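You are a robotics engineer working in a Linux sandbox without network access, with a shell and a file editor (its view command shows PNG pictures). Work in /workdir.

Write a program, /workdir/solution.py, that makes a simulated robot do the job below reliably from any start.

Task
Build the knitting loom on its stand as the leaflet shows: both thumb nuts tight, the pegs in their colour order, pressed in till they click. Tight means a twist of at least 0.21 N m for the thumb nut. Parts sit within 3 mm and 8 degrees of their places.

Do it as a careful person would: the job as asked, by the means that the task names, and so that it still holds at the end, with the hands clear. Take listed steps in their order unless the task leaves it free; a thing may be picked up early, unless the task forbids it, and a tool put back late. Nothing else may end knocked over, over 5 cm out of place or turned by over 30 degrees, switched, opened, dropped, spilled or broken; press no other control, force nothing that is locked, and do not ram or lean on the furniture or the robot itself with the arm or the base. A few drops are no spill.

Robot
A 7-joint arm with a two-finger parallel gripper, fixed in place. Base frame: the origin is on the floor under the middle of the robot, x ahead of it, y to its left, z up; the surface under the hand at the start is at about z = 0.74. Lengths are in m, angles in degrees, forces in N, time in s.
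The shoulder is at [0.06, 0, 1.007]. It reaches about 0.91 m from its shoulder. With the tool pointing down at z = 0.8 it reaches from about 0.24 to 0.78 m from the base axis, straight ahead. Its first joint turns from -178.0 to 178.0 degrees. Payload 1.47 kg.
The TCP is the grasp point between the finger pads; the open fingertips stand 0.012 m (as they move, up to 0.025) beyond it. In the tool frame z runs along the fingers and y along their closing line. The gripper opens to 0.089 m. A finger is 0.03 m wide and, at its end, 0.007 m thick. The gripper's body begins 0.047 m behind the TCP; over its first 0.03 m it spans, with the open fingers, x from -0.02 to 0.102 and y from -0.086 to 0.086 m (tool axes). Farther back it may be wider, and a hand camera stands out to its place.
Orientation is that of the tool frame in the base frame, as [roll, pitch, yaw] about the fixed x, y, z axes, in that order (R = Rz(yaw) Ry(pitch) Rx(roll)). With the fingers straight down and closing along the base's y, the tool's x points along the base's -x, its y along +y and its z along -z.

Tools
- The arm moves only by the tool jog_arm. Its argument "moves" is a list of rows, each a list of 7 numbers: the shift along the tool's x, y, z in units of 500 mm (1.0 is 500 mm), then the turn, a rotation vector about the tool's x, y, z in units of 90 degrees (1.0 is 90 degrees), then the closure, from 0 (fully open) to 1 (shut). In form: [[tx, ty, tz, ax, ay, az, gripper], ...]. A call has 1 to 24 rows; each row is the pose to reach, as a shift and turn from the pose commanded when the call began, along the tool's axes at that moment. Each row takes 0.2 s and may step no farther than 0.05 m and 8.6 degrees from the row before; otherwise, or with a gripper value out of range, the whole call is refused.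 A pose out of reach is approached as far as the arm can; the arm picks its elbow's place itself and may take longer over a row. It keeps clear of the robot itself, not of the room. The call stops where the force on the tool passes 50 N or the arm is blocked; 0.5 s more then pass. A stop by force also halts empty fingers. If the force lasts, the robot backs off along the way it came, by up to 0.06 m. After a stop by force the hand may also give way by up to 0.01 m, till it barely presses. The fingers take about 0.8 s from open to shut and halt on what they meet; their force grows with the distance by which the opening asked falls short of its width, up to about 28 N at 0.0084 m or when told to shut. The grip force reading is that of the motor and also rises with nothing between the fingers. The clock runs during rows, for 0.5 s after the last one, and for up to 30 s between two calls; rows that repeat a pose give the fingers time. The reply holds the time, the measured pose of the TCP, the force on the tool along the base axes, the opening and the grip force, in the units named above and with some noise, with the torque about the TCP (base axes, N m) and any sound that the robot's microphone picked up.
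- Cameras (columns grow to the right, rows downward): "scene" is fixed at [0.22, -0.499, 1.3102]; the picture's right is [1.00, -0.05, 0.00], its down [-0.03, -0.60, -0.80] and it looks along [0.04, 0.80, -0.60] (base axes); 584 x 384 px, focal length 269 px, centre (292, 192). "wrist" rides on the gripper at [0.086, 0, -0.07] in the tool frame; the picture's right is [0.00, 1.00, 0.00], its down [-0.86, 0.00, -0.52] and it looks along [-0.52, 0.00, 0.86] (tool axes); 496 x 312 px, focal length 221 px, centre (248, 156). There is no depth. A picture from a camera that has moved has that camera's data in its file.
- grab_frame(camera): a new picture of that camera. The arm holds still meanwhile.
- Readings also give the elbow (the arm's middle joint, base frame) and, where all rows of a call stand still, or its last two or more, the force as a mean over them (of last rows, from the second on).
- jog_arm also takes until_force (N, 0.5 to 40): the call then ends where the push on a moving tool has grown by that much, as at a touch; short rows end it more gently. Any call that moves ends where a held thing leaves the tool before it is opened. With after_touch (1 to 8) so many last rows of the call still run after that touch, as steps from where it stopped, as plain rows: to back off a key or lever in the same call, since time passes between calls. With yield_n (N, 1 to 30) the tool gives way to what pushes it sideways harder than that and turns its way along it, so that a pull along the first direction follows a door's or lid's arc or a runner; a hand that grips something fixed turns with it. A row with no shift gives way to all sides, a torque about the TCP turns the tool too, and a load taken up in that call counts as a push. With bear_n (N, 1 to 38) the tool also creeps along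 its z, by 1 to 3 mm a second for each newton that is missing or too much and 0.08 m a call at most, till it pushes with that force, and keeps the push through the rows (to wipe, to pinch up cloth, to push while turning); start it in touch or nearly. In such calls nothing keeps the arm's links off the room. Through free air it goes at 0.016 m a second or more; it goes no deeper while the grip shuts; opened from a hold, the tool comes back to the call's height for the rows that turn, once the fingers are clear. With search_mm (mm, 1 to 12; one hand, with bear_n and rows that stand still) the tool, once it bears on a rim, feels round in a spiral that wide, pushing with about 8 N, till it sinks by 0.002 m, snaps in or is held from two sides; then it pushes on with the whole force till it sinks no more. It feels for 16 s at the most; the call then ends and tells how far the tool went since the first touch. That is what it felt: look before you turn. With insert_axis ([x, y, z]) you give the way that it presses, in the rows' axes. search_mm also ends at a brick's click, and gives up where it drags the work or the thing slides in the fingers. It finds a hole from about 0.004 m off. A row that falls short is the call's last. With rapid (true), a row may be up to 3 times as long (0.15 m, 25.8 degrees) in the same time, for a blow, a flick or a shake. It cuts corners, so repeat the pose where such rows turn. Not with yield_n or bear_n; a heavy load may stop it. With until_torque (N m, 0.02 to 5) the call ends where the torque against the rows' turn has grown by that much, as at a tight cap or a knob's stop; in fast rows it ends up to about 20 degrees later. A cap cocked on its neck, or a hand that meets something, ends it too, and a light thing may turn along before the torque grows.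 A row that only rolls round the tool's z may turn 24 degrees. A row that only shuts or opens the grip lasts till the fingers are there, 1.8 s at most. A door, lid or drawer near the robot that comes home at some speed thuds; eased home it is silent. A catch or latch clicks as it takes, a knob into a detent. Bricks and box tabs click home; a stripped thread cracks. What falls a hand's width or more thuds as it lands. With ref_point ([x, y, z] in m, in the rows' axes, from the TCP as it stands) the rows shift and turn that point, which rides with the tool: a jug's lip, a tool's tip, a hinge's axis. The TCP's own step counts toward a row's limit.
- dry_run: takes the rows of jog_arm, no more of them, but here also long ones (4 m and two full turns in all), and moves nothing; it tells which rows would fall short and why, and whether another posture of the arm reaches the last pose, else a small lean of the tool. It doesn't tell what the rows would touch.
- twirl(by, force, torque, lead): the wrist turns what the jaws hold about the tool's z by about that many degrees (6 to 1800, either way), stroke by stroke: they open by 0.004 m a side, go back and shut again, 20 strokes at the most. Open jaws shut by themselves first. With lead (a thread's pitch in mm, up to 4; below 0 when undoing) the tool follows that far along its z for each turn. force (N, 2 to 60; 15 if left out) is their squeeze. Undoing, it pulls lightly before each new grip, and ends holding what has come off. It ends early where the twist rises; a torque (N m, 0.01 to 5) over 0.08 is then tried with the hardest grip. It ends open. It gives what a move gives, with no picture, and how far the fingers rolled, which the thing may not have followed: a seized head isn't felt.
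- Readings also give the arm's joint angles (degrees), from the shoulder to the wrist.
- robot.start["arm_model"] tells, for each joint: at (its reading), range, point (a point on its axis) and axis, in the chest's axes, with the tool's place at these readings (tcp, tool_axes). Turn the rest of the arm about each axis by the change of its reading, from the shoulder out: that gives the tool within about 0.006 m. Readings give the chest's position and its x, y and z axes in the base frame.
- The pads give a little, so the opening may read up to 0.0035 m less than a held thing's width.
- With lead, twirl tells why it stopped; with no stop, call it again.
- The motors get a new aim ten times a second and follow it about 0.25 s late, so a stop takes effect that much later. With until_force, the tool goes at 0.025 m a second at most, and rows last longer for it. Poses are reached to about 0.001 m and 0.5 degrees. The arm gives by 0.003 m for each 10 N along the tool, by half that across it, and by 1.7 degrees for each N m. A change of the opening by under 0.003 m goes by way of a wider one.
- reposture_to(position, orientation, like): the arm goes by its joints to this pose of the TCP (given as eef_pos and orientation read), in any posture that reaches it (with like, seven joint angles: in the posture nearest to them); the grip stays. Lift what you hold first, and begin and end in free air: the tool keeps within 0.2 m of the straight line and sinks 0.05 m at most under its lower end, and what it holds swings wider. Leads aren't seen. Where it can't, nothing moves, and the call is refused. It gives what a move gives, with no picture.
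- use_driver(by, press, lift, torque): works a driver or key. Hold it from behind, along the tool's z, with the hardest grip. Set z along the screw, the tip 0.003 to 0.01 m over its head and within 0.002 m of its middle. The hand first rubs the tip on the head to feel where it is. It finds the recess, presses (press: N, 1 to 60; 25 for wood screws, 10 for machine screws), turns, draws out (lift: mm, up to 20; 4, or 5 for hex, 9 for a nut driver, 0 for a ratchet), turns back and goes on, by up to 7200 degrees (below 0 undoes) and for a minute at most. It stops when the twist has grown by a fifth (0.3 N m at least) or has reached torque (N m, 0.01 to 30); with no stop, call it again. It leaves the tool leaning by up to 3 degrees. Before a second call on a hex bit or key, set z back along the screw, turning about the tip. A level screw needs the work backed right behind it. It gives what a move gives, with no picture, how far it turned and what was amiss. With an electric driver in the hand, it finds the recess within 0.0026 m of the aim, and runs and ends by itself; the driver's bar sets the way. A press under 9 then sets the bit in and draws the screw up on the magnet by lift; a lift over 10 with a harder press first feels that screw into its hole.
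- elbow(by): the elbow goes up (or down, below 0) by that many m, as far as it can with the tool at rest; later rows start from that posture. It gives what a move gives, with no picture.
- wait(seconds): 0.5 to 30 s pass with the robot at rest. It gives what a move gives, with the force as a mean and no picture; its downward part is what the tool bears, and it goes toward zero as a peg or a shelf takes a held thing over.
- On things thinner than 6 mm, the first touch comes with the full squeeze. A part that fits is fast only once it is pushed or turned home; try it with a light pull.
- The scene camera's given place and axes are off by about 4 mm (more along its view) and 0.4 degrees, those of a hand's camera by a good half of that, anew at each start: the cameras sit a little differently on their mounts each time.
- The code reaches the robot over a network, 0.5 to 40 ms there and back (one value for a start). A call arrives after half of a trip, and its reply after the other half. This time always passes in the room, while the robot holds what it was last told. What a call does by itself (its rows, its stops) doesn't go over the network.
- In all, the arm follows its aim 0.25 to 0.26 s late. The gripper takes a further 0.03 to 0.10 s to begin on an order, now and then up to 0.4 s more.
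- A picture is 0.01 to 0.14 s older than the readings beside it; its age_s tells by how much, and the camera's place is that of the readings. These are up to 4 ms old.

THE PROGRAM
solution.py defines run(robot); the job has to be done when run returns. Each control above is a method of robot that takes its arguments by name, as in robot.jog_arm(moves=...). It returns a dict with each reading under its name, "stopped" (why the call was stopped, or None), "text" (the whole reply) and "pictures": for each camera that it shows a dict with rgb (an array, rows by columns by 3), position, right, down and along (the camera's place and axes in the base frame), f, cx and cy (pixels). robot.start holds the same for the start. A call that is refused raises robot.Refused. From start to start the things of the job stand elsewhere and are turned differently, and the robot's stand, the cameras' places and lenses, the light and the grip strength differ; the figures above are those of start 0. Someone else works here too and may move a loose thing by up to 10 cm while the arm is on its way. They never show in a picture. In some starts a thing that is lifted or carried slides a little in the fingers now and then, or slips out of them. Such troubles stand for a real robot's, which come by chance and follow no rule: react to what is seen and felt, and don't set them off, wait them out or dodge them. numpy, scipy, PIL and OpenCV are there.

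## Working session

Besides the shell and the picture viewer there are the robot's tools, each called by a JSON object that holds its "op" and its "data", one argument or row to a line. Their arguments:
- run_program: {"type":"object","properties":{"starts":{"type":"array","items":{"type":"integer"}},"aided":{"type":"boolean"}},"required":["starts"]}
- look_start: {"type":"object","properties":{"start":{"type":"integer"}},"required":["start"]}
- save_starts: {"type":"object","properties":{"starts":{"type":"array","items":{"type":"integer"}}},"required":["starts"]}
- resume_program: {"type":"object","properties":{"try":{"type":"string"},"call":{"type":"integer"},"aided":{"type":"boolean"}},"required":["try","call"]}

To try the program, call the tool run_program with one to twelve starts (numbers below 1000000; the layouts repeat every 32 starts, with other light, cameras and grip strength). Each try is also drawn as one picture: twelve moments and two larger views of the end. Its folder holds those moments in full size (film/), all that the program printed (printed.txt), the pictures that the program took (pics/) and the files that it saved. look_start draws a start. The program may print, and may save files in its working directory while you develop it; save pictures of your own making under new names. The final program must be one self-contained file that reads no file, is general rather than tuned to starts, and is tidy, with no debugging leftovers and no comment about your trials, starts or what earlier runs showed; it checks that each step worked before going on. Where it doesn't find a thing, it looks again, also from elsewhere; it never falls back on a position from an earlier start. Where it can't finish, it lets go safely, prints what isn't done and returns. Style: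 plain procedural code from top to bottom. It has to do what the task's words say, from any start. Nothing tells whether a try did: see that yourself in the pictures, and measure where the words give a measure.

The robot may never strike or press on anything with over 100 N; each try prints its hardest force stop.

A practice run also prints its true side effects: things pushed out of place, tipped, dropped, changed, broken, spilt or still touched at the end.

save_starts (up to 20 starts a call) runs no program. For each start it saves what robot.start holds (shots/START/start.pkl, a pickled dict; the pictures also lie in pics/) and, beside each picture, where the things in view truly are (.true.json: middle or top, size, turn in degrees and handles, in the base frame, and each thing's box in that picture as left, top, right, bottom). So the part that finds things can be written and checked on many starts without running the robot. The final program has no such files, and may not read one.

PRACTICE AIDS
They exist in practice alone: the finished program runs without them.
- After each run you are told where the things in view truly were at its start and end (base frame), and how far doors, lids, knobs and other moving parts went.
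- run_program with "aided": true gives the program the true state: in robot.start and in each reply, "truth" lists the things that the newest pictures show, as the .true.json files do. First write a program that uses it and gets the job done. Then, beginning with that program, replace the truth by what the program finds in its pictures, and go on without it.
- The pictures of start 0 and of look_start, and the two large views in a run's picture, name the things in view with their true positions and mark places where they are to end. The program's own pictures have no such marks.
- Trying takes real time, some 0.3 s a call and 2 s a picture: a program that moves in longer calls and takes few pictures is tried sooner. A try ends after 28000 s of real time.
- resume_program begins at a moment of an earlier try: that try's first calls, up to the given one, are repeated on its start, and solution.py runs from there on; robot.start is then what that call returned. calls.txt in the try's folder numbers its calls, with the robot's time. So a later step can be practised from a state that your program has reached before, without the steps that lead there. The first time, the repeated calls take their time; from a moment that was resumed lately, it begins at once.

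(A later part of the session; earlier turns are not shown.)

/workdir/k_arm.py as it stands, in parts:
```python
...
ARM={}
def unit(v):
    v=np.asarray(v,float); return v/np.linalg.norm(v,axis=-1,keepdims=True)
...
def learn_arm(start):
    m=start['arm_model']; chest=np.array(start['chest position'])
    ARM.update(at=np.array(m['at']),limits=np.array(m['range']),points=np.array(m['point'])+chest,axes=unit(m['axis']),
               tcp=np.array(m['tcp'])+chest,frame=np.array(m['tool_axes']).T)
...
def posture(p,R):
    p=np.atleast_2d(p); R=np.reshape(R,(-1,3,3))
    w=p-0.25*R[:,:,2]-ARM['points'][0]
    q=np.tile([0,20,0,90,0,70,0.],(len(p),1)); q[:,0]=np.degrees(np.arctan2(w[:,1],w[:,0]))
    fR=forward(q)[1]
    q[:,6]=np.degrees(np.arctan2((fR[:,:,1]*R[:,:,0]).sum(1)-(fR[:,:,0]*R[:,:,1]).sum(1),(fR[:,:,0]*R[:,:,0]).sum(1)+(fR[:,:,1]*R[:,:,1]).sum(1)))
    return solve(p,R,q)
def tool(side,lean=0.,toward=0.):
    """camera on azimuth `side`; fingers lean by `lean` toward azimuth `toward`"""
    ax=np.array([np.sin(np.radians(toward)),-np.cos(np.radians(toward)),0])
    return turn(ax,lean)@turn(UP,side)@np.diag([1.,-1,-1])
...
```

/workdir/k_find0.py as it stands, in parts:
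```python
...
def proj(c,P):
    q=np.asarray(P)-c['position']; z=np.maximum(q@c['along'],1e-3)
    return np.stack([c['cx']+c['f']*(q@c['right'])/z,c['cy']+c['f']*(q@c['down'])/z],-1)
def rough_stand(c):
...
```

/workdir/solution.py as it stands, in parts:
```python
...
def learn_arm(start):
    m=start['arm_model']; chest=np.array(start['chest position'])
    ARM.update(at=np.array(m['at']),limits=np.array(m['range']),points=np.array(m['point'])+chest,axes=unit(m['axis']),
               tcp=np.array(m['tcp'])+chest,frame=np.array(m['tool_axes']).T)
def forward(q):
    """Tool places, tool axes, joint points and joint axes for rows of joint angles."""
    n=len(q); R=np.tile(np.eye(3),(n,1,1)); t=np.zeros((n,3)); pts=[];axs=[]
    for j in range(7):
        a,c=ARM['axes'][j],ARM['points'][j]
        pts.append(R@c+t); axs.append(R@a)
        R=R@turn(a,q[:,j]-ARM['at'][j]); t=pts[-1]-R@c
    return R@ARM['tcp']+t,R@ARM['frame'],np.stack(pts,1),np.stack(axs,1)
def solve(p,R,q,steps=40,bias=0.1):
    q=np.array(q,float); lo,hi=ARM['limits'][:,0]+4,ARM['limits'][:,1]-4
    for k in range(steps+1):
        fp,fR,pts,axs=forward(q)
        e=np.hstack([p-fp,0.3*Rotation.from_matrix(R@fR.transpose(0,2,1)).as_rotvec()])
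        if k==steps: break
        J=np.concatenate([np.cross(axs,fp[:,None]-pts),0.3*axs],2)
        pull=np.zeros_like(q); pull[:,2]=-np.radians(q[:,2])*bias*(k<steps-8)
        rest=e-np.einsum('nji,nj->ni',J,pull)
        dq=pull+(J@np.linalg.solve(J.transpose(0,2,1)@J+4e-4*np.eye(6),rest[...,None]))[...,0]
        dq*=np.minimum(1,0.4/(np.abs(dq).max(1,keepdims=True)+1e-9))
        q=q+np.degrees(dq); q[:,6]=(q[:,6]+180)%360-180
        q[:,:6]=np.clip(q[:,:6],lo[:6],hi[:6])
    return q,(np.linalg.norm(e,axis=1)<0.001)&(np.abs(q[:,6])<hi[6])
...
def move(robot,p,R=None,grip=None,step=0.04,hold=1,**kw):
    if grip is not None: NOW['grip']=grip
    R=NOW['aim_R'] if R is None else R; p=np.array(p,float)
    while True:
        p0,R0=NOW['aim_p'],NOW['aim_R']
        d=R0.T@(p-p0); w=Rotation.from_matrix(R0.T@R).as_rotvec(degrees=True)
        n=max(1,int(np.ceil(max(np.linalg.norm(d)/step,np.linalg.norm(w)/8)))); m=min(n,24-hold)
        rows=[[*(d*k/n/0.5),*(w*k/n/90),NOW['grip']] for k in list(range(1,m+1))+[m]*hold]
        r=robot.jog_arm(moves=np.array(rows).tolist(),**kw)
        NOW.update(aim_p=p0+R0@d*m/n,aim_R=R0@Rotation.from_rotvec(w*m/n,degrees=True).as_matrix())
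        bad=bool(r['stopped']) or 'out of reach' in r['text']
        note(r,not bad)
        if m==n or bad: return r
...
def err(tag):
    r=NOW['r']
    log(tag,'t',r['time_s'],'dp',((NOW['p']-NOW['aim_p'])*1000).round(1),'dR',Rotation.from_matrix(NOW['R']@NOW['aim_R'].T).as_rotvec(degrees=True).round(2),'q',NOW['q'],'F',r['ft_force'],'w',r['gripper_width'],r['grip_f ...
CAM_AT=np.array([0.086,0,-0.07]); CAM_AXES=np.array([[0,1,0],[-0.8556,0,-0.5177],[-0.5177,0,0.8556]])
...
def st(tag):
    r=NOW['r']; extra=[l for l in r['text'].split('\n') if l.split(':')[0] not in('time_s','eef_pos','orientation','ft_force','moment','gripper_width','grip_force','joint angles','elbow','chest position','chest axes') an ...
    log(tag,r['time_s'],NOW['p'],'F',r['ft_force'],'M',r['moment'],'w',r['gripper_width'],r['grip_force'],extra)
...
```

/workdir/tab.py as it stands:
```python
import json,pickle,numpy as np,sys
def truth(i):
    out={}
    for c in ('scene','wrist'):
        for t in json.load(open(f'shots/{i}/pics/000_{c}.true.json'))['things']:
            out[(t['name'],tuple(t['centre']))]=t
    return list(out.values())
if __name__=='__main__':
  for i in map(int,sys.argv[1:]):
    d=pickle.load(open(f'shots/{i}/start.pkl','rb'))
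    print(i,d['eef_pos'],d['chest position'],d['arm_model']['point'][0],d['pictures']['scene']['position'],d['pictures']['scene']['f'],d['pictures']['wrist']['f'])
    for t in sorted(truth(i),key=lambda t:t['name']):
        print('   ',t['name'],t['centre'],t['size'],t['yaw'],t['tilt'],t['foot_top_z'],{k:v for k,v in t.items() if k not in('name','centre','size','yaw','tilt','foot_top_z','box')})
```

View /workdir/v/a.png

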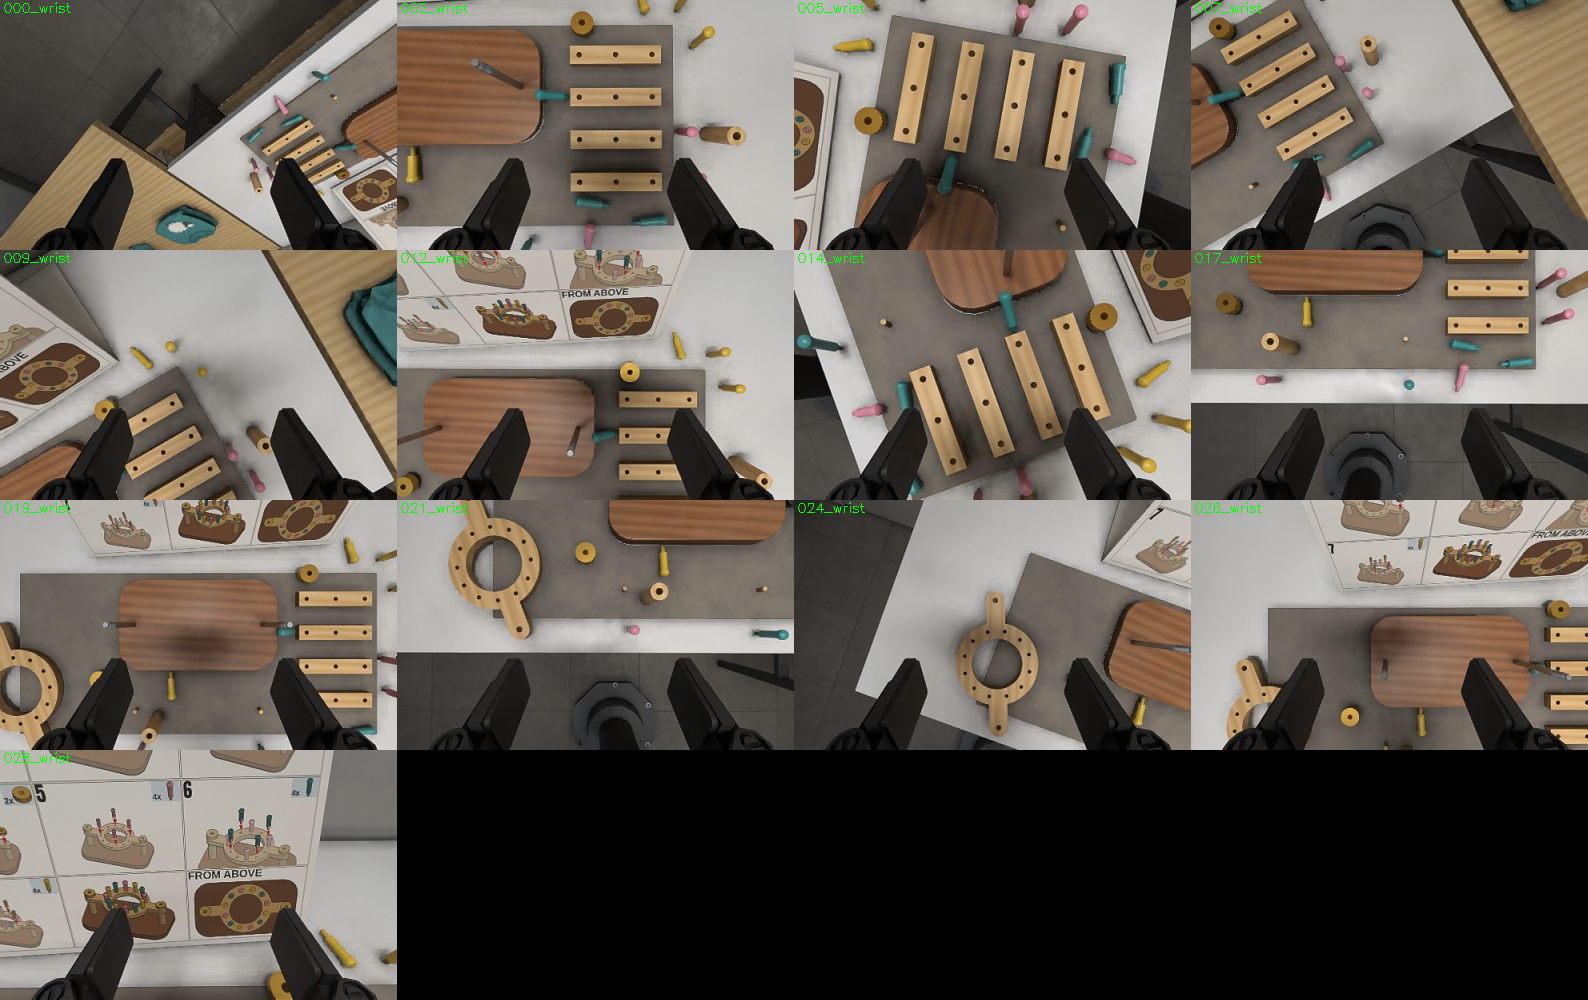

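```bash
cd /workdir
cat > t6.py <<'E'
exec(open('k_arm.py').read());exec(open('k_find0.py').read())
from tab import truth
allp=[]
for i in range(32):
    d=pickle.load(open(f'shots/{i}/start.pkl','rb')); learn_arm(d)
    o,B=rough_stand(d['pictures']['scene'])
    rods=[o+B@[s*.105,0,0] for s in(-1,1)]
    rr=[np.hypot(*(p-ARM['points'][0])[:2]) for p in rods]
    ok=[posture(p+[0,0,.885],tool(np.degrees(np.arctan2(p[1],p[0]))))[1][0] for p in rods]
    sc=(d['pictures']['scene']['position']-o)@B
    sh=(ARM['points'][0]-o)@B
    print(i,o[:2].round(2),round(np.degrees(np.arctan2(B[1,0],B[0,0]))),np.round(rr,3),[int(x) for x in ok],'shoulder uv',sh[:2].round(2),'cam',sc.round(2),'tcp',((np.array(d['eef_pos'])-o)@B).round(2))
    for t in truth(i): allp.append([*((np.array(t['centre'])-o)@B+[0,.05,0]),t['name'][-4:]=='ring'])
A=np.array(allp); P=A[A[:,3]==0]
print(P.min(0),P.max(0),A[A[:,3]==1].min(0),A[A[:,3]==1].max(0))
im=np.full((700,1200,3),255,np.uint8)
for u,v,z,r in A: cv2.circle(im,(int(600+u*1000),int(400-v*1000)),3,(0,0,255) if r else (0,0,0) if z>.76 else (255,0,0),-1)
cv2.rectangle(im,(290,260),(910,540),(0,128,0));cv2.rectangle(im,(470,275),(730,425),(0,128,0))
cv2.imwrite('v/a.png',cv2.resize(im[100:],None,fx=.7,fy=.7,interpolation=cv2.INTER_AREA))
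print(ARM['limits'].T, ARM['points'], ARM['tcp'])
E
python3 t6.py
```

```text
0 [0.56 0.29] -45 [0.562 0.614] [1, 1] shoulder uv [-0.15 -0.56] cam [ 0.32 -0.8   1.31] tcp [-0.24 -0.07  1.02]
1 [0.49 0.35] -45 [0.553 0.572] [1, 1] shoulder uv [-0.05 -0.55] cam [-0.41 -0.2   1.47] tcp [ 0.04 -0.25  1.09]
2 [0.51 0.26] -45 [0.503 0.556] [1, 1] shoulder uv [-0.13 -0.5 ] cam [-0.25  0.09  1.45] tcp [ 0.18 -0.25  1.01]
3 [0.51 0.41] -45 [0.612 0.621] [1, 1] shoulder uv [-0.03 -0.61] cam [-0.24  0.09  1.47] tcp [ 0.16 -0.25  0.99]
4 [0.45 0.33] -45 [0.51  0.528] [1, 1] shoulder uv [-0.05 -0.51] cam [-0.41 -0.16  1.31] tcp [ 0.   -0.05  1.03]
5 [0.39 0.45] -45 [0.585 0.552] [1, 1] shoulder uv [ 0.09 -0.55] cam [-0.27 -0.21  1.45] tcp [ 0.21 -0.24  1.08]
6 [0.56 0.42] -45 [0.654 0.671] [1, 1] shoulder uv [-0.06 -0.65] cam [-0.42 -0.31  1.45] tcp [ 0.12 -0.28  1.01]
7 [0.46 0.37] -45 [0.553 0.559] [1, 1] shoulder uv [-0.02 -0.55] cam [-0.13  0.05  1.31] tcp [-0.19 -0.21  1.02]
8 [0.56 0.35] -45 [0.601 0.637] [1, 1] shoulder uv [-0.11 -0.6 ] cam [-0.35 -0.13  1.31] tcp [ 0.13 -0.41  1.1 ]
9 [0.52 0.31] -45 [0.547 0.587] [1, 1] shoulder uv [-0.11 -0.55] cam [-0.47 -0.2   1.31] tcp [ 0.22 -0.31  1.05]
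10 [0.56 0.49] -45 [0.707 0.709] [1, 1] shoulder uv [-0.01 -0.7 ] cam [-0.37 -0.35  1.45] tcp [ 0.26 -0.38  1.03]
11 [0.49 0.29] -45 [0.506 0.547] [1, 1] shoulder uv [-0.1  -0.51] cam [-0.32  0.19  1.31] tcp [-0.23 -0.04  1.09]
12 [0.55 0.36] -45 [0.601 0.634] [1, 1] shoulder uv [-0.1 -0.6] cam [-0.32  0.1   1.47] tcp [-0.22 -0.2   1.08]
13 [0.57 0.35] -45 [0.61  0.646] [1, 1] shoulder uv [-0.11 -0.61] cam [-0.22 -0.02  1.45] tcp [-0.14 -0.27  1.  ]
14 [0.38 0.46] -45 [0.589 0.552] [1, 1] shoulder uv [ 0.1  -0.55] cam [-0.25  0.02  1.47] tcp [ 0.17 -0.14  1.06]
15 [0.39 0.39] -45 [0.527 0.51 ] [1, 1] shoulder uv [ 0.04 -0.51] cam [-0.42 -0.05  1.47] tcp [ 0.26 -0.16  1.06]
16 [0.49 0.28] -45 [0.505 0.546] [1, 1] shoulder uv [-0.1 -0.5] cam [-0.32  0.19  1.47] tcp [ 0.1  -0.15  1.03]
17 [0.55 0.36] -46 [0.599 0.627] [1, 1] shoulder uv [-0.08 -0.6 ] cam [-0.45 -0.26  1.31] tcp [ 0.12 -0.25  1.03]
18 [0.59 0.32] -45 [0.608 0.658] [1, 1] shoulder uv [-0.15 -0.61] cam [-0.37  0.09  1.47] tcp [-0.01 -0.16  1.06]
19 [0.52 0.46] -44 [0.655 0.658] [1, 1] shoulder uv [-0.01 -0.65] cam [ 0.58 -0.77  1.29] tcp [ 0.08 -0.26  1.09]
20 [0.46 0.38] -45 [0.558 0.562] [1, 1] shoulder uv [-0.01 -0.55] cam [-0.25 -0.08  1.45] tcp [ 0.14 -0.25  1.09]
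21 [0.5  0.36] -45 [0.565 0.587] [1, 1] shoulder uv [-0.06 -0.56] cam [-0.28  0.14  1.47] tcp [-0.33 -0.17  1.01]
22 [0.52 0.32] -43 [0.544 0.588] [1, 1] shoulder uv [-0.12 -0.54] cam [ 0.57 -0.79  1.45] tcp [-0.17 -0.18  1.05]
23 [0.49 0.43] -45 [0.615 0.614] [1, 1] shoulder uv [ 0.   -0.61] cam [-0.46 -0.15  1.45] tcp [ 0.25 -0.34  1.08]
24 [0.44 0.37] -45 [0.539 0.543] [1, 1] shoulder uv [-0.01 -0.53] cam [ 0.46 -0.77  1.29] tcp [ 0.21 -0.19  1.04]
25 [0.63 0.11] -90 [0.606 0.566] [1, 1] shoulder uv [ 0.11 -0.57] cam [-0.54 -0.58  1.29] tcp [ 0.38 -0.17  1.02]
26 [0.42 0.42] -45 [0.567 0.551] [1, 1] shoulder uv [ 0.04 -0.55] cam [-0.32 -0.2   1.45] tcp [ 0.2  -0.25  1.06]
27 [0.59 0.3 ] -45 [0.591 0.647] [1, 1] shoulder uv [-0.16 -0.59] cam [ 0.41 -0.93  1.29] tcp [-0.26 -0.12  0.99]
28 [0.48 0.35] -46 [0.549 0.564] [1, 1] shoulder uv [-0.04 -0.55] cam [-0.41 -0.21  1.29] tcp [ 0.14 -0.18  1.01]
29 [0.6  0.15] -90 [0.595 0.538] [1, 1] shoulder uv [ 0.15 -0.54] cam [ 0.8  -0.55  1.29] tcp [ 0.37 -0.19  1.08]
30 [0.42 0.42] -45 [0.572 0.555] [1, 1] shoulder uv [ 0.05 -0.55] cam [-0.3   0.02  1.31] tcp [ 0.22 -0.18  1.03]
31 [0.49 0.42] -44 [0.612 0.617] [1, 1] shoulder uv [-0.01 -0.61] cam [-0.25 -0.13  1.29] tcp [ 0.25 -0.3   1.02]
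[-0.20647514 -0.19367275  0.746       0.        ] [0.38042349 0.20414919 0.801      0.        ] [-0.32787903 -0.0829362   0.754       1.        ] [-0.23319221  0.05989937  0.756       1.        ]
[[-175. -116. -175.   -3. -175.  -95. -175.]
 [ 175.  118.  175.  181.  175.  178.  175.]] [[ 0.0598  0.      1.0071]
 [ 0.0598  0.      1.0071]
 [ 0.046  -0.1969  1.2236]
 [ 0.0934 -0.1819  1.2403]
 [ 0.3994 -0.0109  1.262 ]
 [ 0.3994 -0.0109  1.262 ]
 [ 0.4603  0.0346  1.165 ]] [0.4604 0.0345 1.0152]
```

View /workdir/v/a.png

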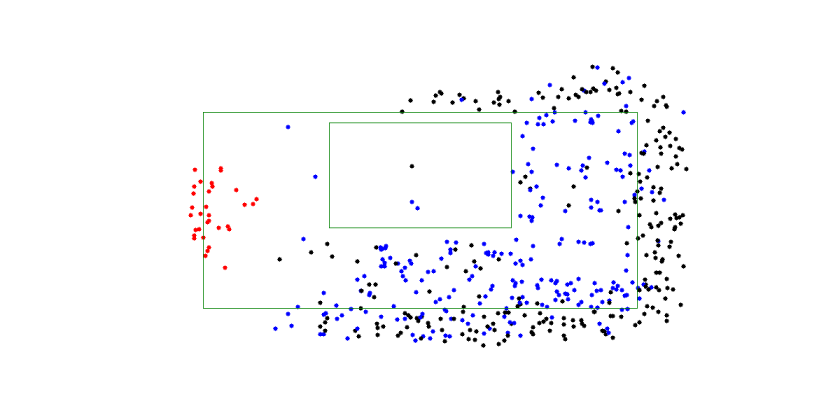

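```bash
cd /workdir && cat > t7.py <<'E'
exec(open('k_arm.py').read());exec(open('k_find0.py').read());exec(open('k_see.py').read())
rows=[]
for i in range(32):
    d=pickle.load(open(f'shots/{i}/start.pkl','rb')); c=d['pictures']['scene']
    R=Rotation.from_euler('xyz',d['orientation'],degrees=True).as_matrix(); p=np.array(d['eef_pos'])
    v=p-.08*R[:,2]-c['position']; uv=proj(c,p-.08*R[:,2])
    rows.append((i,np.linalg.norm(v),unit(v)@R,uv,c,p,R))
rows=[r for r in rows if 60<r[3][0]<524 and 50<r[3][1]<330]
rows.sort(key=lambda r:r[1]/ (abs(r[2][1])+.2)); sel=rows[:4]
rows.sort(key=lambda r:r[1]/ (abs(r[2][0])+.2)); sel+=rows[:2]
ims=[]
for i,dist,dv,uv,c,p,R in sel:
    print(i,round(dist,2),dv.round(2))
    P=p-.09*R[:,2]+.03*R[:,0]; z=unit(P-c['position']); y=unit(R[:,2]-z*(z@R[:,2])); x=np.cross(y,z); g=np.linspace(-.14,.14,480)
    uv=np.clip(proj(c,P+g[None,:,None]*x+g[:,None,None]*y),-9,999).astype(np.float32)
    im=cv2.remap(c['rgb'],uv[...,0],uv[...,1],cv2.INTER_CUBIC)[...,::-1].copy(); im=(255*(im/255)**.6).astype(np.uint8)
    def to(q):
        q=p+R@q-c['position']; q=q/(q@z)*np.linalg.norm(P-c['position']); return (int((q@x+.14)/.28*480),int((q@y+.14)/.28*480))
    for q in ([0,0,0],[.086,0,-.07],[0,0,-.047],[0,0,-.149]): cv2.circle(im,to(np.array(q)),3,(0,0,255),-1)
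    import itertools
    C=np.array(list(itertools.product([-.02,.102],[-.086,.086],[-.077,-.047])))
    for a in C:
        for b in C:
            if (a!=b).sum()==1: cv2.line(im,to(a),to(b),(0,200,0))
    ims.append(im)
cv2.imwrite('v/a.png',np.vstack([np.hstack(ims[:3]),np.hstack(ims[3:])]))
E
python3 t7.py
```

```text
11 0.29 [ 0.36 -0.8   0.48]
20 0.51 [-0.31 -0.77  0.56]
12 0.44 [ 0.32 -0.63  0.71]
30 0.59 [-0.38 -0.86  0.33]
7 0.34 [ 0.67 -0.4   0.63]
4 0.47 [-0.78 -0.45  0.44]
```

View /workdir/v/a.png

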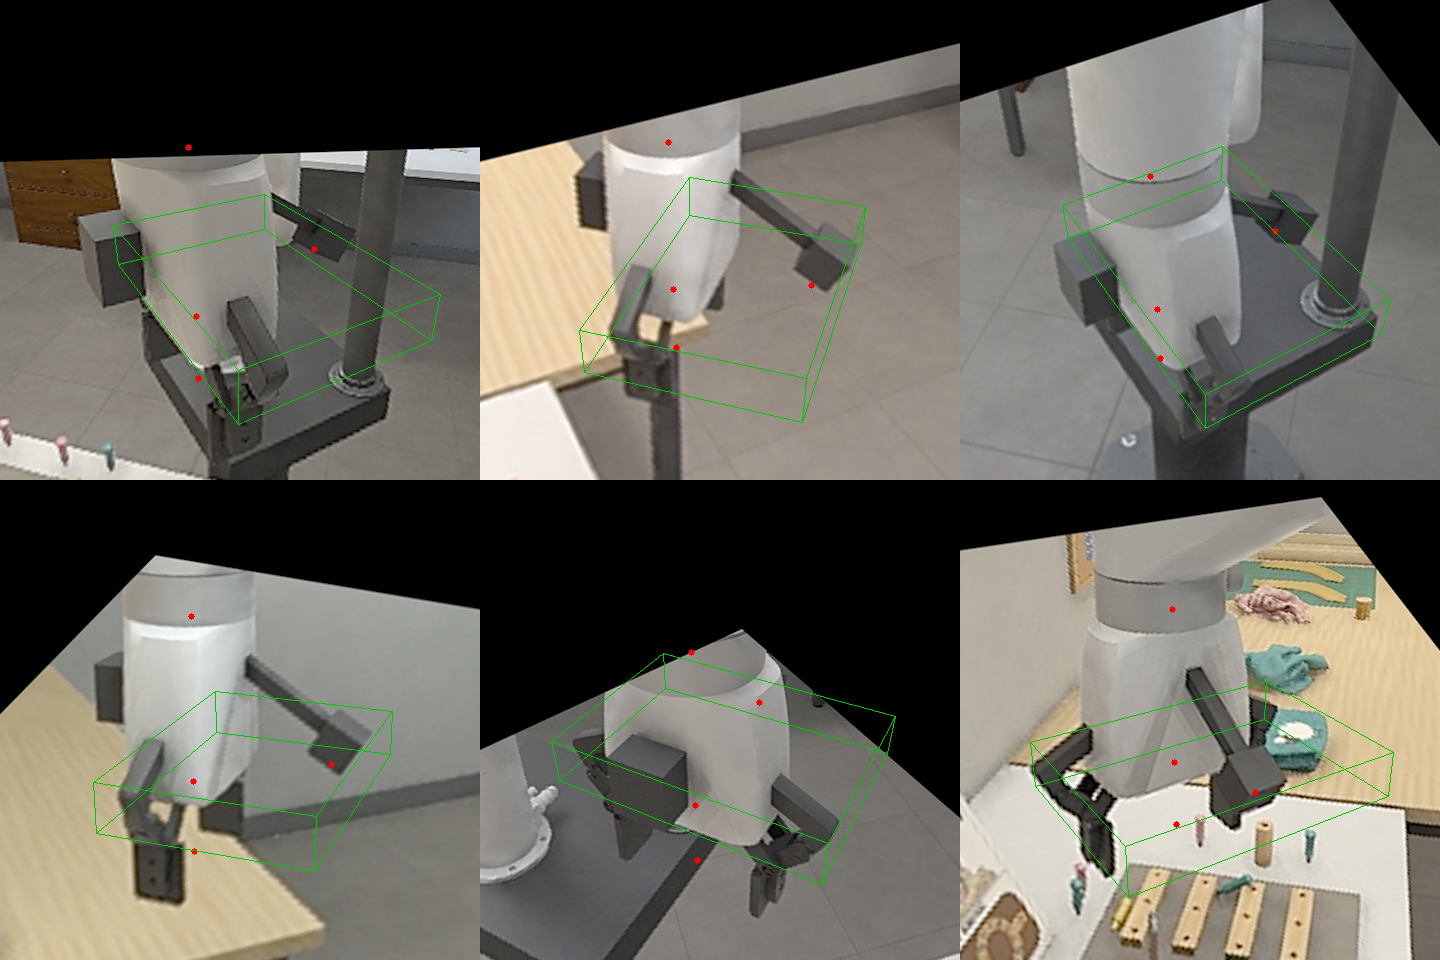

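```bash
cd /workdir && mkdir -p src && cat > src/a_head.py <<'E'
"""Builds the knitting loom: sleeves, ring, thumb nuts, then the pegs in the leaflet's colour order.

Lengths are in m and angles in degrees. The board frame lies on the table under the middle of the
mat, with u toward the peg racks and v toward the leaflet. A part has a place "p" (the middle of its
lower end as built in) and axes "R" (the third runs from that end to its top).
"""
import functools
import itertools

import cv2
import numpy as np
from scipy import ndimage
from scipy.optimize import least_squares
from scipy.spatial.transform import Rotation

UP = np.array([0.0, 0.0, 1.0])
FULL_OPENING = 0.0888
PAD_HALF = 0.015
CAMERA_AT = np.array([0.086, 0.0, -0.07])
CAMERA_AXES = np.array([[0.0, 1.0, 0.0], [-0.85564, 0.0, -0.51758], [-0.51758, 0.0, 0.85564]])

# The kit. Heights on the board count from the table, those of the loom from the stand's top.
MAT_TOP = 0.009
RACK_TOP = 0.022
STAND_TOP = 0.0265
RACK_ROWS = -0.075 + 0.056 * np.arange(4)
RACK_HOLES = np.array([[0.182 + 0.048 * i, v, RACK_TOP] for v in RACK_ROWS for i in range(3)])
ROD_OFFSET = 0.105
ROD_LENGTH = 0.0875
RING_HEIGHT = 0.014
PEG_ANGLES = np.radians(15 + 30 * np.arange(12))
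PEG_HOLES = np.stack([0.055 * np.cos(PEG_ANGLES), 0.055 * np.sin(PEG_ANGLES), np.full(12, RING_HEIGHT)], 1)
PIN_DEPTH = 0.010
COLOURS = ("pink", "teal", "yellow")

# Round parts as convex pieces, each a list of (height, radius).
PROFILE = {
    "peg": [[(0.0, 0.0022), (0.002, 0.003), (0.010, 0.003)],
            [(0.010, 0.0055), (0.036, 0.0055)],
            [(0.036, 0.0055), (0.041, 0.007), (0.0445, 0.0055), (0.047, 0.002)]],
    "sleeve": [[(0.0, 0.010), (0.055, 0.010)]],
    "nut": [[(0.0, 0.0075), (0.005, 0.0075)], [(0.005, 0.014), (0.014, 0.014)]],
    "rod": [[(0.0, 0.004), (ROD_LENGTH, 0.004)]],
}
LENGTH = {kind: pieces[-1][-1][0] for kind, pieces in PROFILE.items()}

ARM = {}     # the arm's model
NOW = {}     # the latest readings, the commanded pose and what is held
ROOM = {}    # where the board, the stand and the leaflet are, and the hand camera's mounting error
PARTS = []   # the loose and the built-in parts


class Trouble(Exception):
    """A step did not work out."""


# ---------------------------------------------------------------- geometry

def unit(v):
    v = np.asarray(v, float)
    return v / np.maximum(np.linalg.norm(v, axis=-1, keepdims=True), 1e-12)


def turn(axis, degrees):
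    return Rotation.from_rotvec(np.radians(np.asarray(degrees, float))[..., None] * np.asarray(axis, float)).as_matrix()


def angle(a, b):
    return np.degrees(np.arccos(np.clip((unit(a) * unit(b)).sum(-1), -1, 1)))


def bearing(v):
    return np.degrees(np.arctan2(v[..., 1], v[..., 0]))


def axes_along(axis):
    """Axes whose third is the given one and whose second is level."""
    z = unit(axis)
    y = unit(np.cross(UP, z) + [0, 1e-9, 0])
    return np.stack([np.cross(y, z), y, z], -1)


def grid(*ranges):
    return np.stack(np.meshgrid(*ranges, indexing="ij"), -1).reshape(-1, len(ranges))


def placed(thing, local):
    return thing["p"] + np.asarray(local, float) @ thing["R"].T


def within(thing, points):
    return (np.asarray(points, float) - thing["p"]) @ thing["R"]


def middle(part):
    return placed(part, [0, 0, LENGTH.get(part["kind"], RING_HEIGHT) / 2])


def outward(point):
    """The level direction from the shoulder to a point."""
    return unit((point - ARM["points"][0]) * [1, 1, 0])


E
cat > src/b_room.py <<'E'
# ---------------------------------------------------------------- what the arm may run into

def solid(thing, centre, half, corner=0.0, bore=0.0, floor=False):
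    """A box in a thing's axes, with rounded upright edges and maybe a bore. Fingers may all but touch a floor."""
    return {"p": placed(thing, centre), "R": thing["R"], "half": np.array(half, float),
            "corner": corner, "bore": bore, "floor": floor}


def column(thing, x, y, low, high, radius, bore=0.0):
    return solid(thing, [x, y, (low + high) / 2], [radius, radius, (high - low) / 2], radius, bore)


def distance(body, points):
    local = np.abs(within(body, points))
    x, y = (local[..., :2] - body["half"][:2] + body["corner"]).T
    flat = np.hypot(np.maximum(x, 0), np.maximum(y, 0)) + np.minimum(np.maximum(x, y), 0) - body["corner"]
    if body["bore"]:
        flat = np.maximum(flat, body["bore"] - np.hypot(local[..., 0], local[..., 1]).T)
    tall = local[..., 2].T - body["half"][2]
    return (np.hypot(np.maximum(flat, 0), np.maximum(tall, 0)) + np.minimum(np.maximum(flat, tall), 0)).T


def part_solids(part):
    if part["kind"] == "ring":
        h = RING_HEIGHT / 2
        return [column(part, 0, 0, 0, RING_HEIGHT, 0.069, 0.040)] + [
            solid(part, [side * 0.09, 0, h], [0.030, 0.014, h], 0.013) for side in (-1, 1)]
    return [column(part, 0, 0, piece[0][0], piece[-1][0], max(r for _, r in piece)) for piece in PROFILE[part["kind"]]]


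def furniture():
    """Table, mat, racks, pins and stand."""
    board, stand = ROOM["board"], ROOM["stand"]
    h = (STAND_TOP - MAT_TOP) / 2
    return ([solid(board, [0, 0.2, -0.4], [0.8, 0.4, 0.4], floor=True),
             solid(board, [0, 0, 0], [0.31, 0.14, MAT_TOP], floor=True),
             solid(board, [0, 0, 0], [0.31, 0.14, MAT_TOP - 0.005]),
             solid(stand, [0, 0, -h], [0.13, 0.075, h], 0.035, floor=True),
             solid(stand, [0, 0, -h - 0.005], [0.13, 0.075, h], 0.035)]
            + [solid(board, [0.23, v, 0], [0.06, 0.012, RACK_TOP]) for v in RACK_ROWS]
            + [column(board, side * 0.105, -0.095, 0, RACK_TOP, 0.003) for side in (-1, 1)]
            + [column(stand, side * ROD_OFFSET, 0, 0, ROD_LENGTH, 0.004) for side in (-1, 1)])


def obstacles(*but):
    board, page = ROOM["board"], ROOM["page"]
    doubt = page["doubt"]
    bodies = furniture() + [
        solid(page, [0, 0.10, -0.1], [0.21 + 3 * doubt, 0.20 + doubt, 0.1 + doubt]),
        solid(board, [0, 0.56, 0], [2, 0.2, 2]),
        solid(board, [-0.78, 0.2, 0], [0.2, 0.5, 2]),
        solid(board, [0.88, 0.2, 0], [0.2, 0.5, 2]),
        column({"p": ROOM["scene camera"], "R": np.eye(3)}, 0, 0, -0.03, 0.03, 0.03)]
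    return bodies + [body for part in PARTS if not any(part is other for other in but) for body in part_solids(part)]


def reach_of_tips(opening):
    """How far the fingertips stand beyond the TCP."""
    return np.sqrt(0.055 ** 2 - (0.035465 - (FULL_OPENING - opening) / 2) ** 2) - 0.030039


def balls(points, radius):
    return np.hstack([np.asarray(points, float), np.full((len(points), 1), radius)])


@functools.lru_cache(64)
def hand(opening):
    """Balls (x, y, z, radius) in the tool's axes that cover fingers, gripper, camera and last link."""
    across = np.linspace(-PAD_HALF, PAD_HALF, 7)
    finger = np.vstack([
        balls(grid(across, [0, 0.0072], [0]), 0),
        balls(grid([-PAD_HALF, PAD_HALF], [0, 0.0072], -0.005 * np.arange(1, 7)), 0),
        balls(grid(np.linspace(-0.0118, 0.0118, 5), [0.0037], -0.004 - 0.006 * np.arange(6)), 0.0037),
        balls(grid([-0.009, 0, 0.009], [0.008], [-0.045]), 0.009),
        balls(grid([-0.005, 0.005], [0.008, 0.024], [-0.061]), 0.013)])
    finger[:, 1:3] += [opening / 2, reach_of_tips(opening)]
    link = (finger[-1, 1:3] + [0.035, -0.0895]) / 2
    finger = np.vstack([finger, [0, *link, 0.018]])
    return np.vstack([
        finger, finger * [1, -1, 1, 1],
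        balls(grid([0], [-0.026, 0, 0.026], [-0.068]), 0.024),
        balls(grid([0], [-0.022, 0.022], [-0.095, -0.125]), 0.040),
        balls(grid([-0.042], [-0.007, 0.007], [-0.098, -0.118]), 0.020),
        balls([[0.0925, 0, -0.081]], 0.023),
        balls(np.linspace([0.042, 0, -0.120], [0.075, 0, -0.094], 3), 0.012),
        balls(grid([0], [0], [-0.16, -0.195, -0.23, -0.26]), 0.054)])


def part_balls(part):
    """Balls in a part's own axes that cover it."""
    if part["kind"] == "ring":
        arms = grid([-0.105, -0.08, 0.08, 0.105], [-0.007, 0.007], [0])
        return balls(np.vstack([PEG_HOLES * [0.9, 0.9, 0], PEG_HOLES * [1.1, 1.1, 0], arms]) + [0, 0, 0.007], 0.009)
    if part["kind"] == "nut":
        return balls([[0, 0, 0.007]], 0.015)
    radius = max(r for _, r in PROFILE[part["kind"]][-1])
    return balls(grid([0], [0], np.linspace(radius / 2, LENGTH[part["kind"]] - radius / 2, 6)), radius)


def spread(shape, p, R):
    """The balls of a shape at each of several poses."""
    centres = p[:, None] + shape[:, :3] @ R.transpose(0, 2, 1)
    return np.concatenate([centres, np.broadcast_to(shape[:, 3:], (*centres.shape[:2], 1))], 2)


def clearance(shapes, bodies, enough=0.02):
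    """For each row of balls, the least gap to any of the bodies."""
    flat = shapes.reshape(-1, 4)
    low, high = ((flat[:, :3] + side * (flat[:, 3:] + enough)).T.astype(np.float32, order="C") for side in (-1, 1))
    gaps = np.full(len(flat), enough)
    for body in bodies:
        extent = np.abs(body["R"]) @ body["half"]
        least, most = (body["p"] - extent).tolist(), (body["p"] + extent).tolist()
        near = np.flatnonzero((low[0] < most[0]) & (high[0] > least[0]) & (low[1] < most[1]) & (high[1] > least[1])
                              & (low[2] < most[2]) & (high[2] > least[2]))
        gap = distance(body, flat[near, :3]) - flat[near, 3]
        if body["floor"]:
            gap[(gap > 0.0005) & (flat[near, 3] < 0.005)] = enough
        gaps[near] = np.minimum(gaps[near], gap)
    return gaps.reshape(shapes.shape[:2]).min(1)


E
cat > src/c_arm.py <<'E'
# ---------------------------------------------------------------- the arm

def learn_arm(start):
    model, chest = start["arm_model"], np.array(start["chest position"])
    limits = np.array(model["range"]) + [6, -6]
    limits[3, 0], limits[5] = 22, [-70, 145]
    ARM.update(at=np.array(model["at"]), limits=limits, points=model["point"] + chest, axes=unit(model["axis"]),
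               tcp=model["tcp"] + chest, frame=np.array(model["tool_axes"]).T)


def forward(q):
    """The tool's places and axes, and the joints' points and axes, for rows of joint angles."""
    R, shift = np.tile(np.eye(3), (len(q), 1, 1)), np.zeros((len(q), 3))
    points, axes = [], []
    for j, (axis, point) in enumerate(zip(ARM["axes"], ARM["points"])):
        points.append(R @ point + shift)
        axes.append(R @ axis)
        R = R @ turn(axis, q[:, j] - ARM["at"][j])
        shift = points[-1] - R @ point
    return R @ ARM["tcp"] + shift, R @ ARM["frame"], np.stack(points, 1), np.stack(axes, 1)


def solve(p, R, q, steps=30):
    """Joint angles near q for rows of tool poses, the upper arm little twisted, and whether they get there."""
    low, high = ARM["limits"].T
    for step in range(steps + 1):
        at, axes_at, points, axes = forward(q)
        spin = Rotation.from_matrix(R @ axes_at.transpose(0, 2, 1), assume_valid=True).as_rotvec()
        error = np.hstack([p - at, 0.3 * spin])
        if step == steps:
            return q, (np.linalg.norm(error, axis=1) < 0.001) & (np.abs(q[:, 6]) < high[6])
        jacobian = np.concatenate([np.cross(axes, at[:, None] - points), 0.3 * axes], 2)
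        pull = np.radians(q) * [0, 0, -0.12, 0, 0, 0, 0] * (step < steps - 8)
        rest = error - np.einsum("nji,nj->ni", jacobian, pull)
        damped = jacobian.transpose(0, 2, 1) @ jacobian + 4e-4 * np.eye(6)
        change = pull + (jacobian @ np.linalg.solve(damped, rest[..., None]))[..., 0]
        q = q + np.degrees(change * np.minimum(1, 0.4 / (np.abs(change).max(1, keepdims=True) + 1e-9)))
        q = np.hstack([np.clip(q[:, :6], low[:6], high[:6]), (q[:, 6:] + 180) % 360 - 180])


def posture(p, R):
    q = np.tile([0.0, 20, 0, 90, 0, 70, 0], (len(p), 1))
    q[:, 0] = bearing(p - 0.25 * R[:, :, 2] - ARM["points"][0])
    between = forward(q)[1].transpose(0, 2, 1) @ R
    q[:, 6] = np.degrees(np.arctan2(between[:, 1, 0] - between[:, 0, 1], between[:, 0, 0] + between[:, 1, 1]))
    return solve(p, R, q)


def arm_clearance(q, shape, bodies):
    """The least gap of the hand's shape and of the forearm, to the bodies and to the robot's own trunk."""
    p, R, points, _ = forward(q)
    share = np.linspace(0, 1, 5)[:, None]
    links = np.concatenate([points[:, 3, None] * share + points[:, 4, None] * (1 - share),
                            (points[:, 4] + p - 0.247 * R[:, :, 2])[:, None] / 2], 1)
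    links = np.concatenate([links, np.full((*links.shape[:2], 1), 0.07)], 2)
    shapes = np.concatenate([spread(shape, p, R), links], 1)
    shoulder = {"p": ARM["points"][0], "R": np.eye(3)}
    trunk = [column(shoulder, 0, 0, -1.0, -0.25, 0.22), column(shoulder, 0, 0, -0.3, 0.06, 0.12)]
    return np.minimum(clearance(shapes, bodies), clearance(shapes[:, :-5], trunk))


def carried():
    """The hand as it is now, with what it holds."""
    shape, held = hand(round(NOW["opening"], 3)), NOW["held"]
    if held is None:
        return shape
    return np.vstack([shape, spread(part_balls(held["part"]), held["p"][None], held["R"][None])[0]])


def route(goal):
    """Postures between here and the goal such that straight joint moves through them touch nothing."""
    shape, bodies = carried(), obstacles(NOW["held"] and NOW["held"]["part"])
    ends = np.array([NOW["q"], goal])
    needed = min(0.016, arm_clearance(ends, shape, bodies).min() - 0.002)
    anchors = np.vstack([ends, ends.mean(0)])
    p, R = forward(anchors)[:2]
    ways = [[]]
    for rise, back in ((0.04, 0), (0.08, 0.02), (0.13, 0.06), (0.05, 0.12), (0.2, 0.15), (0.1, 0.2), (0.28, 0.25)):
        aims = p + rise * UP - back * outward(p)
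        aims[2, 2] = max(aims[2, 2], aims[:2, 2].max())
        first, last, between = solve(aims, R, anchors, 12)[0]
        first[6], last[6], between[6] = anchors[:, 6]
        ways += [[between], [first], [last], [first, last], [first, between, last]]
    for way in ways:
        stops = [ends[0], *way, goal]
        path = np.vstack([np.linspace(a, b, 3 + int(np.abs((b - a) * [2, 2, 2, 2, 1, 1, 0.5]).max() / 3))
                          for a, b in zip(stops, stops[1:])])
        if arm_clearance(path, shape, bodies).min() >= needed:
            return [stop for a, b in zip(stops, stops[1:]) for stop in legs(a, b)]
    raise Trouble("there is no free way for the arm")


def legs(a, b):
    """Halves a joint move until the tool keeps near a straight line."""
    path = forward(np.linspace(a, b, 9))[0]
    astray = np.linalg.norm(path - np.linspace(path[0], path[-1], 9), axis=1).max()
    if astray < 0.13 and path[:, 2].min() > path[[0, -1], 2].min() - 0.03:
        return [b]
    return legs(a, (a + b) / 2) + legs((a + b) / 2, b)


def note(reply, aim=None):
    """Keeps a reply's readings. Without an aim, the arm is commanded to where it is."""
    NOW.update(reply=reply, p=np.array(reply["eef_pos"]), q=np.array(reply["joint angles"]),
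               R=Rotation.from_euler("xyz", reply["orientation"], degrees=True).as_matrix(),
               opening=reply["gripper_width"])
    NOW["aim"], NOW["aim axes"] = aim or (NOW["p"], NOW["R"])
    return reply


def travel(robot, q, p=None, R=None):
    """Goes by the joints to a posture, ending exactly at the pose if one is given."""
    stops = route(q)
    poses = list(zip(*forward(np.array(stops))[:2]))
    if p is not None:
        poses[-1] = p, R
    for stop, (place, axes) in zip(stops, poses):
        try:
            reply = robot.reposture_to(position=place.tolist(), like=stop.tolist(),
                                       orientation=Rotation.from_matrix(axes).as_euler("xyz", degrees=True).tolist())
        except robot.Refused as refusal:
            raise Trouble(f"the arm refused a move ({refusal})")
        note(reply, None if reply["stopped"] else (place, axes))
        if np.linalg.norm(NOW["p"] - place) > 0.01:
            raise Trouble("the arm was stopped on its way")


def move(robot, p, R=None, opening=None, step=0.04, rest=0, **options):
    """Moves the tool on a straight line, and tells whether it got there unhindered."""
    if opening is not None:
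        NOW["grip"] = float(np.clip(1 - opening / FULL_OPENING, 0, 1))
    start, axes = NOW["aim"], NOW["aim axes"]
    R = axes if R is None else R
    shift, spin = (p - start) @ axes, Rotation.from_matrix(axes.T @ R).as_rotvec(degrees=True)
    count = int(max(1, np.ceil(np.linalg.norm(shift) / step), np.ceil(np.linalg.norm(spin) / 8)))
    if count + rest > 24:
        halfway = axes @ Rotation.from_rotvec(spin / 2, degrees=True).as_matrix()
        return (move(robot, (start + p) / 2, halfway, None, step, 0, **options)
                and move(robot, p, R, None, step, rest, **options))
    shares = np.minimum(np.arange(1, count + rest + 1) / count, 1)
    rows = [[*(share * shift / 0.5).tolist(), *(share * spin / 90).tolist(), NOW["grip"]] for share in shares]
    reply = robot.jog_arm(moves=rows, **options)
    free = not reply["stopped"] and "out of reach" not in reply["text"]
    note(reply, (np.array(p, float), R) if free else None)
    return free


def set_opening(robot, opening):
    move(robot, NOW["aim"], opening=opening, rest=1)


E
cat > src/d_cam.py <<'E'
# ---------------------------------------------------------------- pictures

def project(view, points):
    local = (np.asarray(points) - view["position"]) @ view["axes"].T
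    return view["centre"] + view["f"] * local[..., :2] / np.maximum(local[..., 2:], 1e-3)


def rays(view, pixels):
    flat = (np.asarray(pixels, float) - view["centre"]) / view["f"]
    return unit(flat @ view["axes"][:2] + view["axes"][2])


def on_plane(view, pixels, point, normal=UP):
    ways = rays(view, pixels)
    return view["position"] + ways * ((point - view["position"]) @ normal / (ways @ normal))[..., None]


def sample(image, pixels):
    """The image's values at an array of pixel places; 0 outside."""
    flat = np.clip(pixels, -9, 9999).astype(np.float32).reshape(-1, 2)
    rows = np.resize(flat, (len(flat) // 1024 + 1, 1024, 2))
    values = cv2.remap(image, rows[..., 0], rows[..., 1], cv2.INTER_LINEAR)
    return values.reshape(-1, *image.shape[2:])[:len(flat)].reshape(*pixels.shape[:-1], *image.shape[2:])


def as_view(picture):
    return {"rgb": picture["rgb"].astype(np.float32), "f": picture["f"], "position": np.array(picture["position"]),
            "centre": np.array([picture["cx"], picture["cy"]]) - 0.5,
            "axes": np.array([picture["right"], picture["down"], picture["along"]])}


def find_stand_roughly(view):
    """The stand's pose from the red-brown patch of its size in a picture, or None."""
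    xs, ys = np.arange(-0.3, 1.0, 0.004), np.arange(-0.9, 0.9, 0.004)
    seen = sample(view["rgb"], project(view, grid(xs, ys, [0.74 + STAND_TOP]))).reshape(len(xs), len(ys), 3)
    tints, usual = -np.diff(np.log(seen + 4)), np.median(-np.diff(np.log(view["rgb"] + 4)), (0, 1))
    red, yellow = np.moveaxis(tints - usual, -1, 0)
    mask = ((red > 0.19) & (red > 0.9 * yellow) & (seen[..., 0] > 46)).astype(np.uint8)
    mask = cv2.morphologyEx(cv2.morphologyEx(mask, cv2.MORPH_CLOSE, np.ones((3, 3))), cv2.MORPH_OPEN, np.ones((7, 7)))
    best, stand = 0.09, None
    for contour in cv2.findContours(mask, cv2.RETR_EXTERNAL, cv2.CHAIN_APPROX_NONE)[0]:
        (j, i), size, slant = cv2.minAreaRect(contour)
        misfit = abs(max(size) * 0.004 - 0.26) + abs(min(size) * 0.004 - 0.15)
        if misfit < best:
            p = np.array([xs[0] + i * 0.004, ys[0] + j * 0.004, 0.74 + STAND_TOP])
            R = turn(UP, (90 if size[0] >= size[1] else 0) - slant)
            best, stand = misfit, {"p": p, "R": R if R[:, 1] @ outward(p) > 0 else R @ turn(UP, 180)}
    return stand


def page_at(u, v, yaw, doubt):
    """The leaflet's printed face: x to the right and y up the page from the middle of its lower edge."""
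    board = ROOM["board"]
    return {"p": placed(board, [u, v, 0]), "R": board["R"] @ turn(UP, yaw) @ turn([1, 0, 0], 63), "doubt": doubt}


def aim_camera(robot, target, offset, side=None):
    """Brings the hand camera to target + offset, or nearer the robot if it must, facing the target.

    The picture's top points about along side, or wherever the arm has least to travel."""
    shape, bodies = carried(), obstacles(NOW["held"] and NOW["held"]["part"])
    for back, rise in ((0, 0), (0.03, 0.02), (0.07, 0.03), (0.12, 0.04), (0.18, 0.06), (0.26, 0.08)):
        eye = target + offset - back * outward(target) + rise * UP
        R = axes_along(target - eye) @ turn(UP, np.arange(0, 360, 15)) @ CAMERA_AXES
        p = eye - R @ CAMERA_AT
        q, fine = posture(p, R)
        fine &= arm_clearance(q, shape, bodies) > 0.018
        cost = np.abs(q - NOW["q"]).max(1) + 0.5 * np.abs(q[:, 4]) + 0.3 * np.abs(q[:, 6])
        if side is not None:
            cost += 5 * angle(-R @ CAMERA_AXES[1], side)
        for k in sorted(np.flatnonzero(fine), key=lambda k: cost[k])[:3]:
            try:
                return travel(robot, q[k], p[k], R[k])
            except Trouble:
                continue
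    raise Trouble("the camera can't be brought to a view")


E
cat > src/z_survey.py <<'E'
import pickle, time
np.set_printoptions(suppress=True,linewidth=200,precision=4)
def log(*a):
    with open('log.txt','a') as f: print(*a,file=f)
def snap(robot,name,cam='wrist'):
    r=robot.grab_frame(camera=cam)
    pickle.dump({'c':r['pictures'][cam],'truth':r.get('truth'),'now':{k:NOW[k] for k in('p','R','q','opening')}},open(name+'.pkl','wb'))
SURVEY=[((-0.29,-0.03),(0,-0.02,0.25),90),((-0.13,-0.11),(0,0,0.23),90),((0.04,-0.11),(0,0,0.23),90),((0.2,-0.11),(0,0,0.23),90),
 ((0.25,-0.03),(0.08,-0.05,0.16),20),((0.3,0.02),(0.02,0,0.24),45),((0.27,0.13),(0,-0.02,0.23),90),((0.22,0.02),(-0.08,0,0.17),170),((0.23,0.01),(0,-0.15,0.2),130),((0.1,0.12),(0,-0.02,0.24),90),((-0.12,0.08),(0,-0.02,0.25),90)]
def run(robot):
    learn_arm(robot.start); NOW.update(held=None,grip=0.0); note(robot.start)
    sc=as_view(robot.start['pictures']['scene']); st=find_stand_roughly(sc)
    ROOM.update({'stand':st,'board':{'p':placed(st,[0,-0.05,-STAND_TOP]),'R':st['R']},'scene camera':sc['position']})
    ROOM['page']=page_at(-0.012,0.183,0,0.02); b=ROOM['board']
    set_opening(robot,0.0)
    for k,(t,o,s) in enumerate(SURVEY):
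        t0=time.time()
        aim_camera(robot,placed(b,[*t,0.015]),b['R']@o,b['R']@turn(UP,s)[:,0]); snap(robot,f'a{k:02d}')
        log(k,NOW['reply']['time_s'],NOW['q'],round(time.time()-t0,1))
    aim_camera(robot,placed(b,[0.04,0.22,0.07]),b['R']@[0,-0.17,0.12],b['R'][:,1]); snap(robot,'leaf'); log(NOW['reply']['time_s'])
E
cat > src/z_hand.py <<'E'
run0=run
def run(robot):
    run0(robot)
    set_opening(robot,0.02)
    cam=ROOM['scene camera']; sc=as_view(robot.start['pictures']['scene'])
    for k,roll in enumerate((0,90)):
        z=sc['axes'][1]; y=sc['axes'][2]; R=np.stack([np.cross(y,z),y,z],1)
        R=axes_along(z)@turn(UP,np.arange(0,360,10)); m=np.abs(R[:,:,1 if roll==0 else 0]@y); p=np.tile(cam+0.3*y+0.1*z,(36,1))
        q,ok=posture(p,R); i=np.argmax(m*ok); log('hand',ok.sum(),m[i])
        travel(robot,q[i],p[i],R[i]); snap(robot,f'h{k}','scene')
E
cat src/a_head.py src/b_room.py src/c_arm.py src/d_cam.py src/z_survey.py src/z_hand.py > solution.py
python3 - <<'E'
import inspect,scipy
from scipy.spatial.transform import Rotation
import numpy as np
try: Rotation.from_matrix(np.eye(3),assume_valid=True); print('ok')
except Exception as e: print(e)
E
```

```text
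from_matrix() got an unexpected keyword argument 'assume_valid'
```

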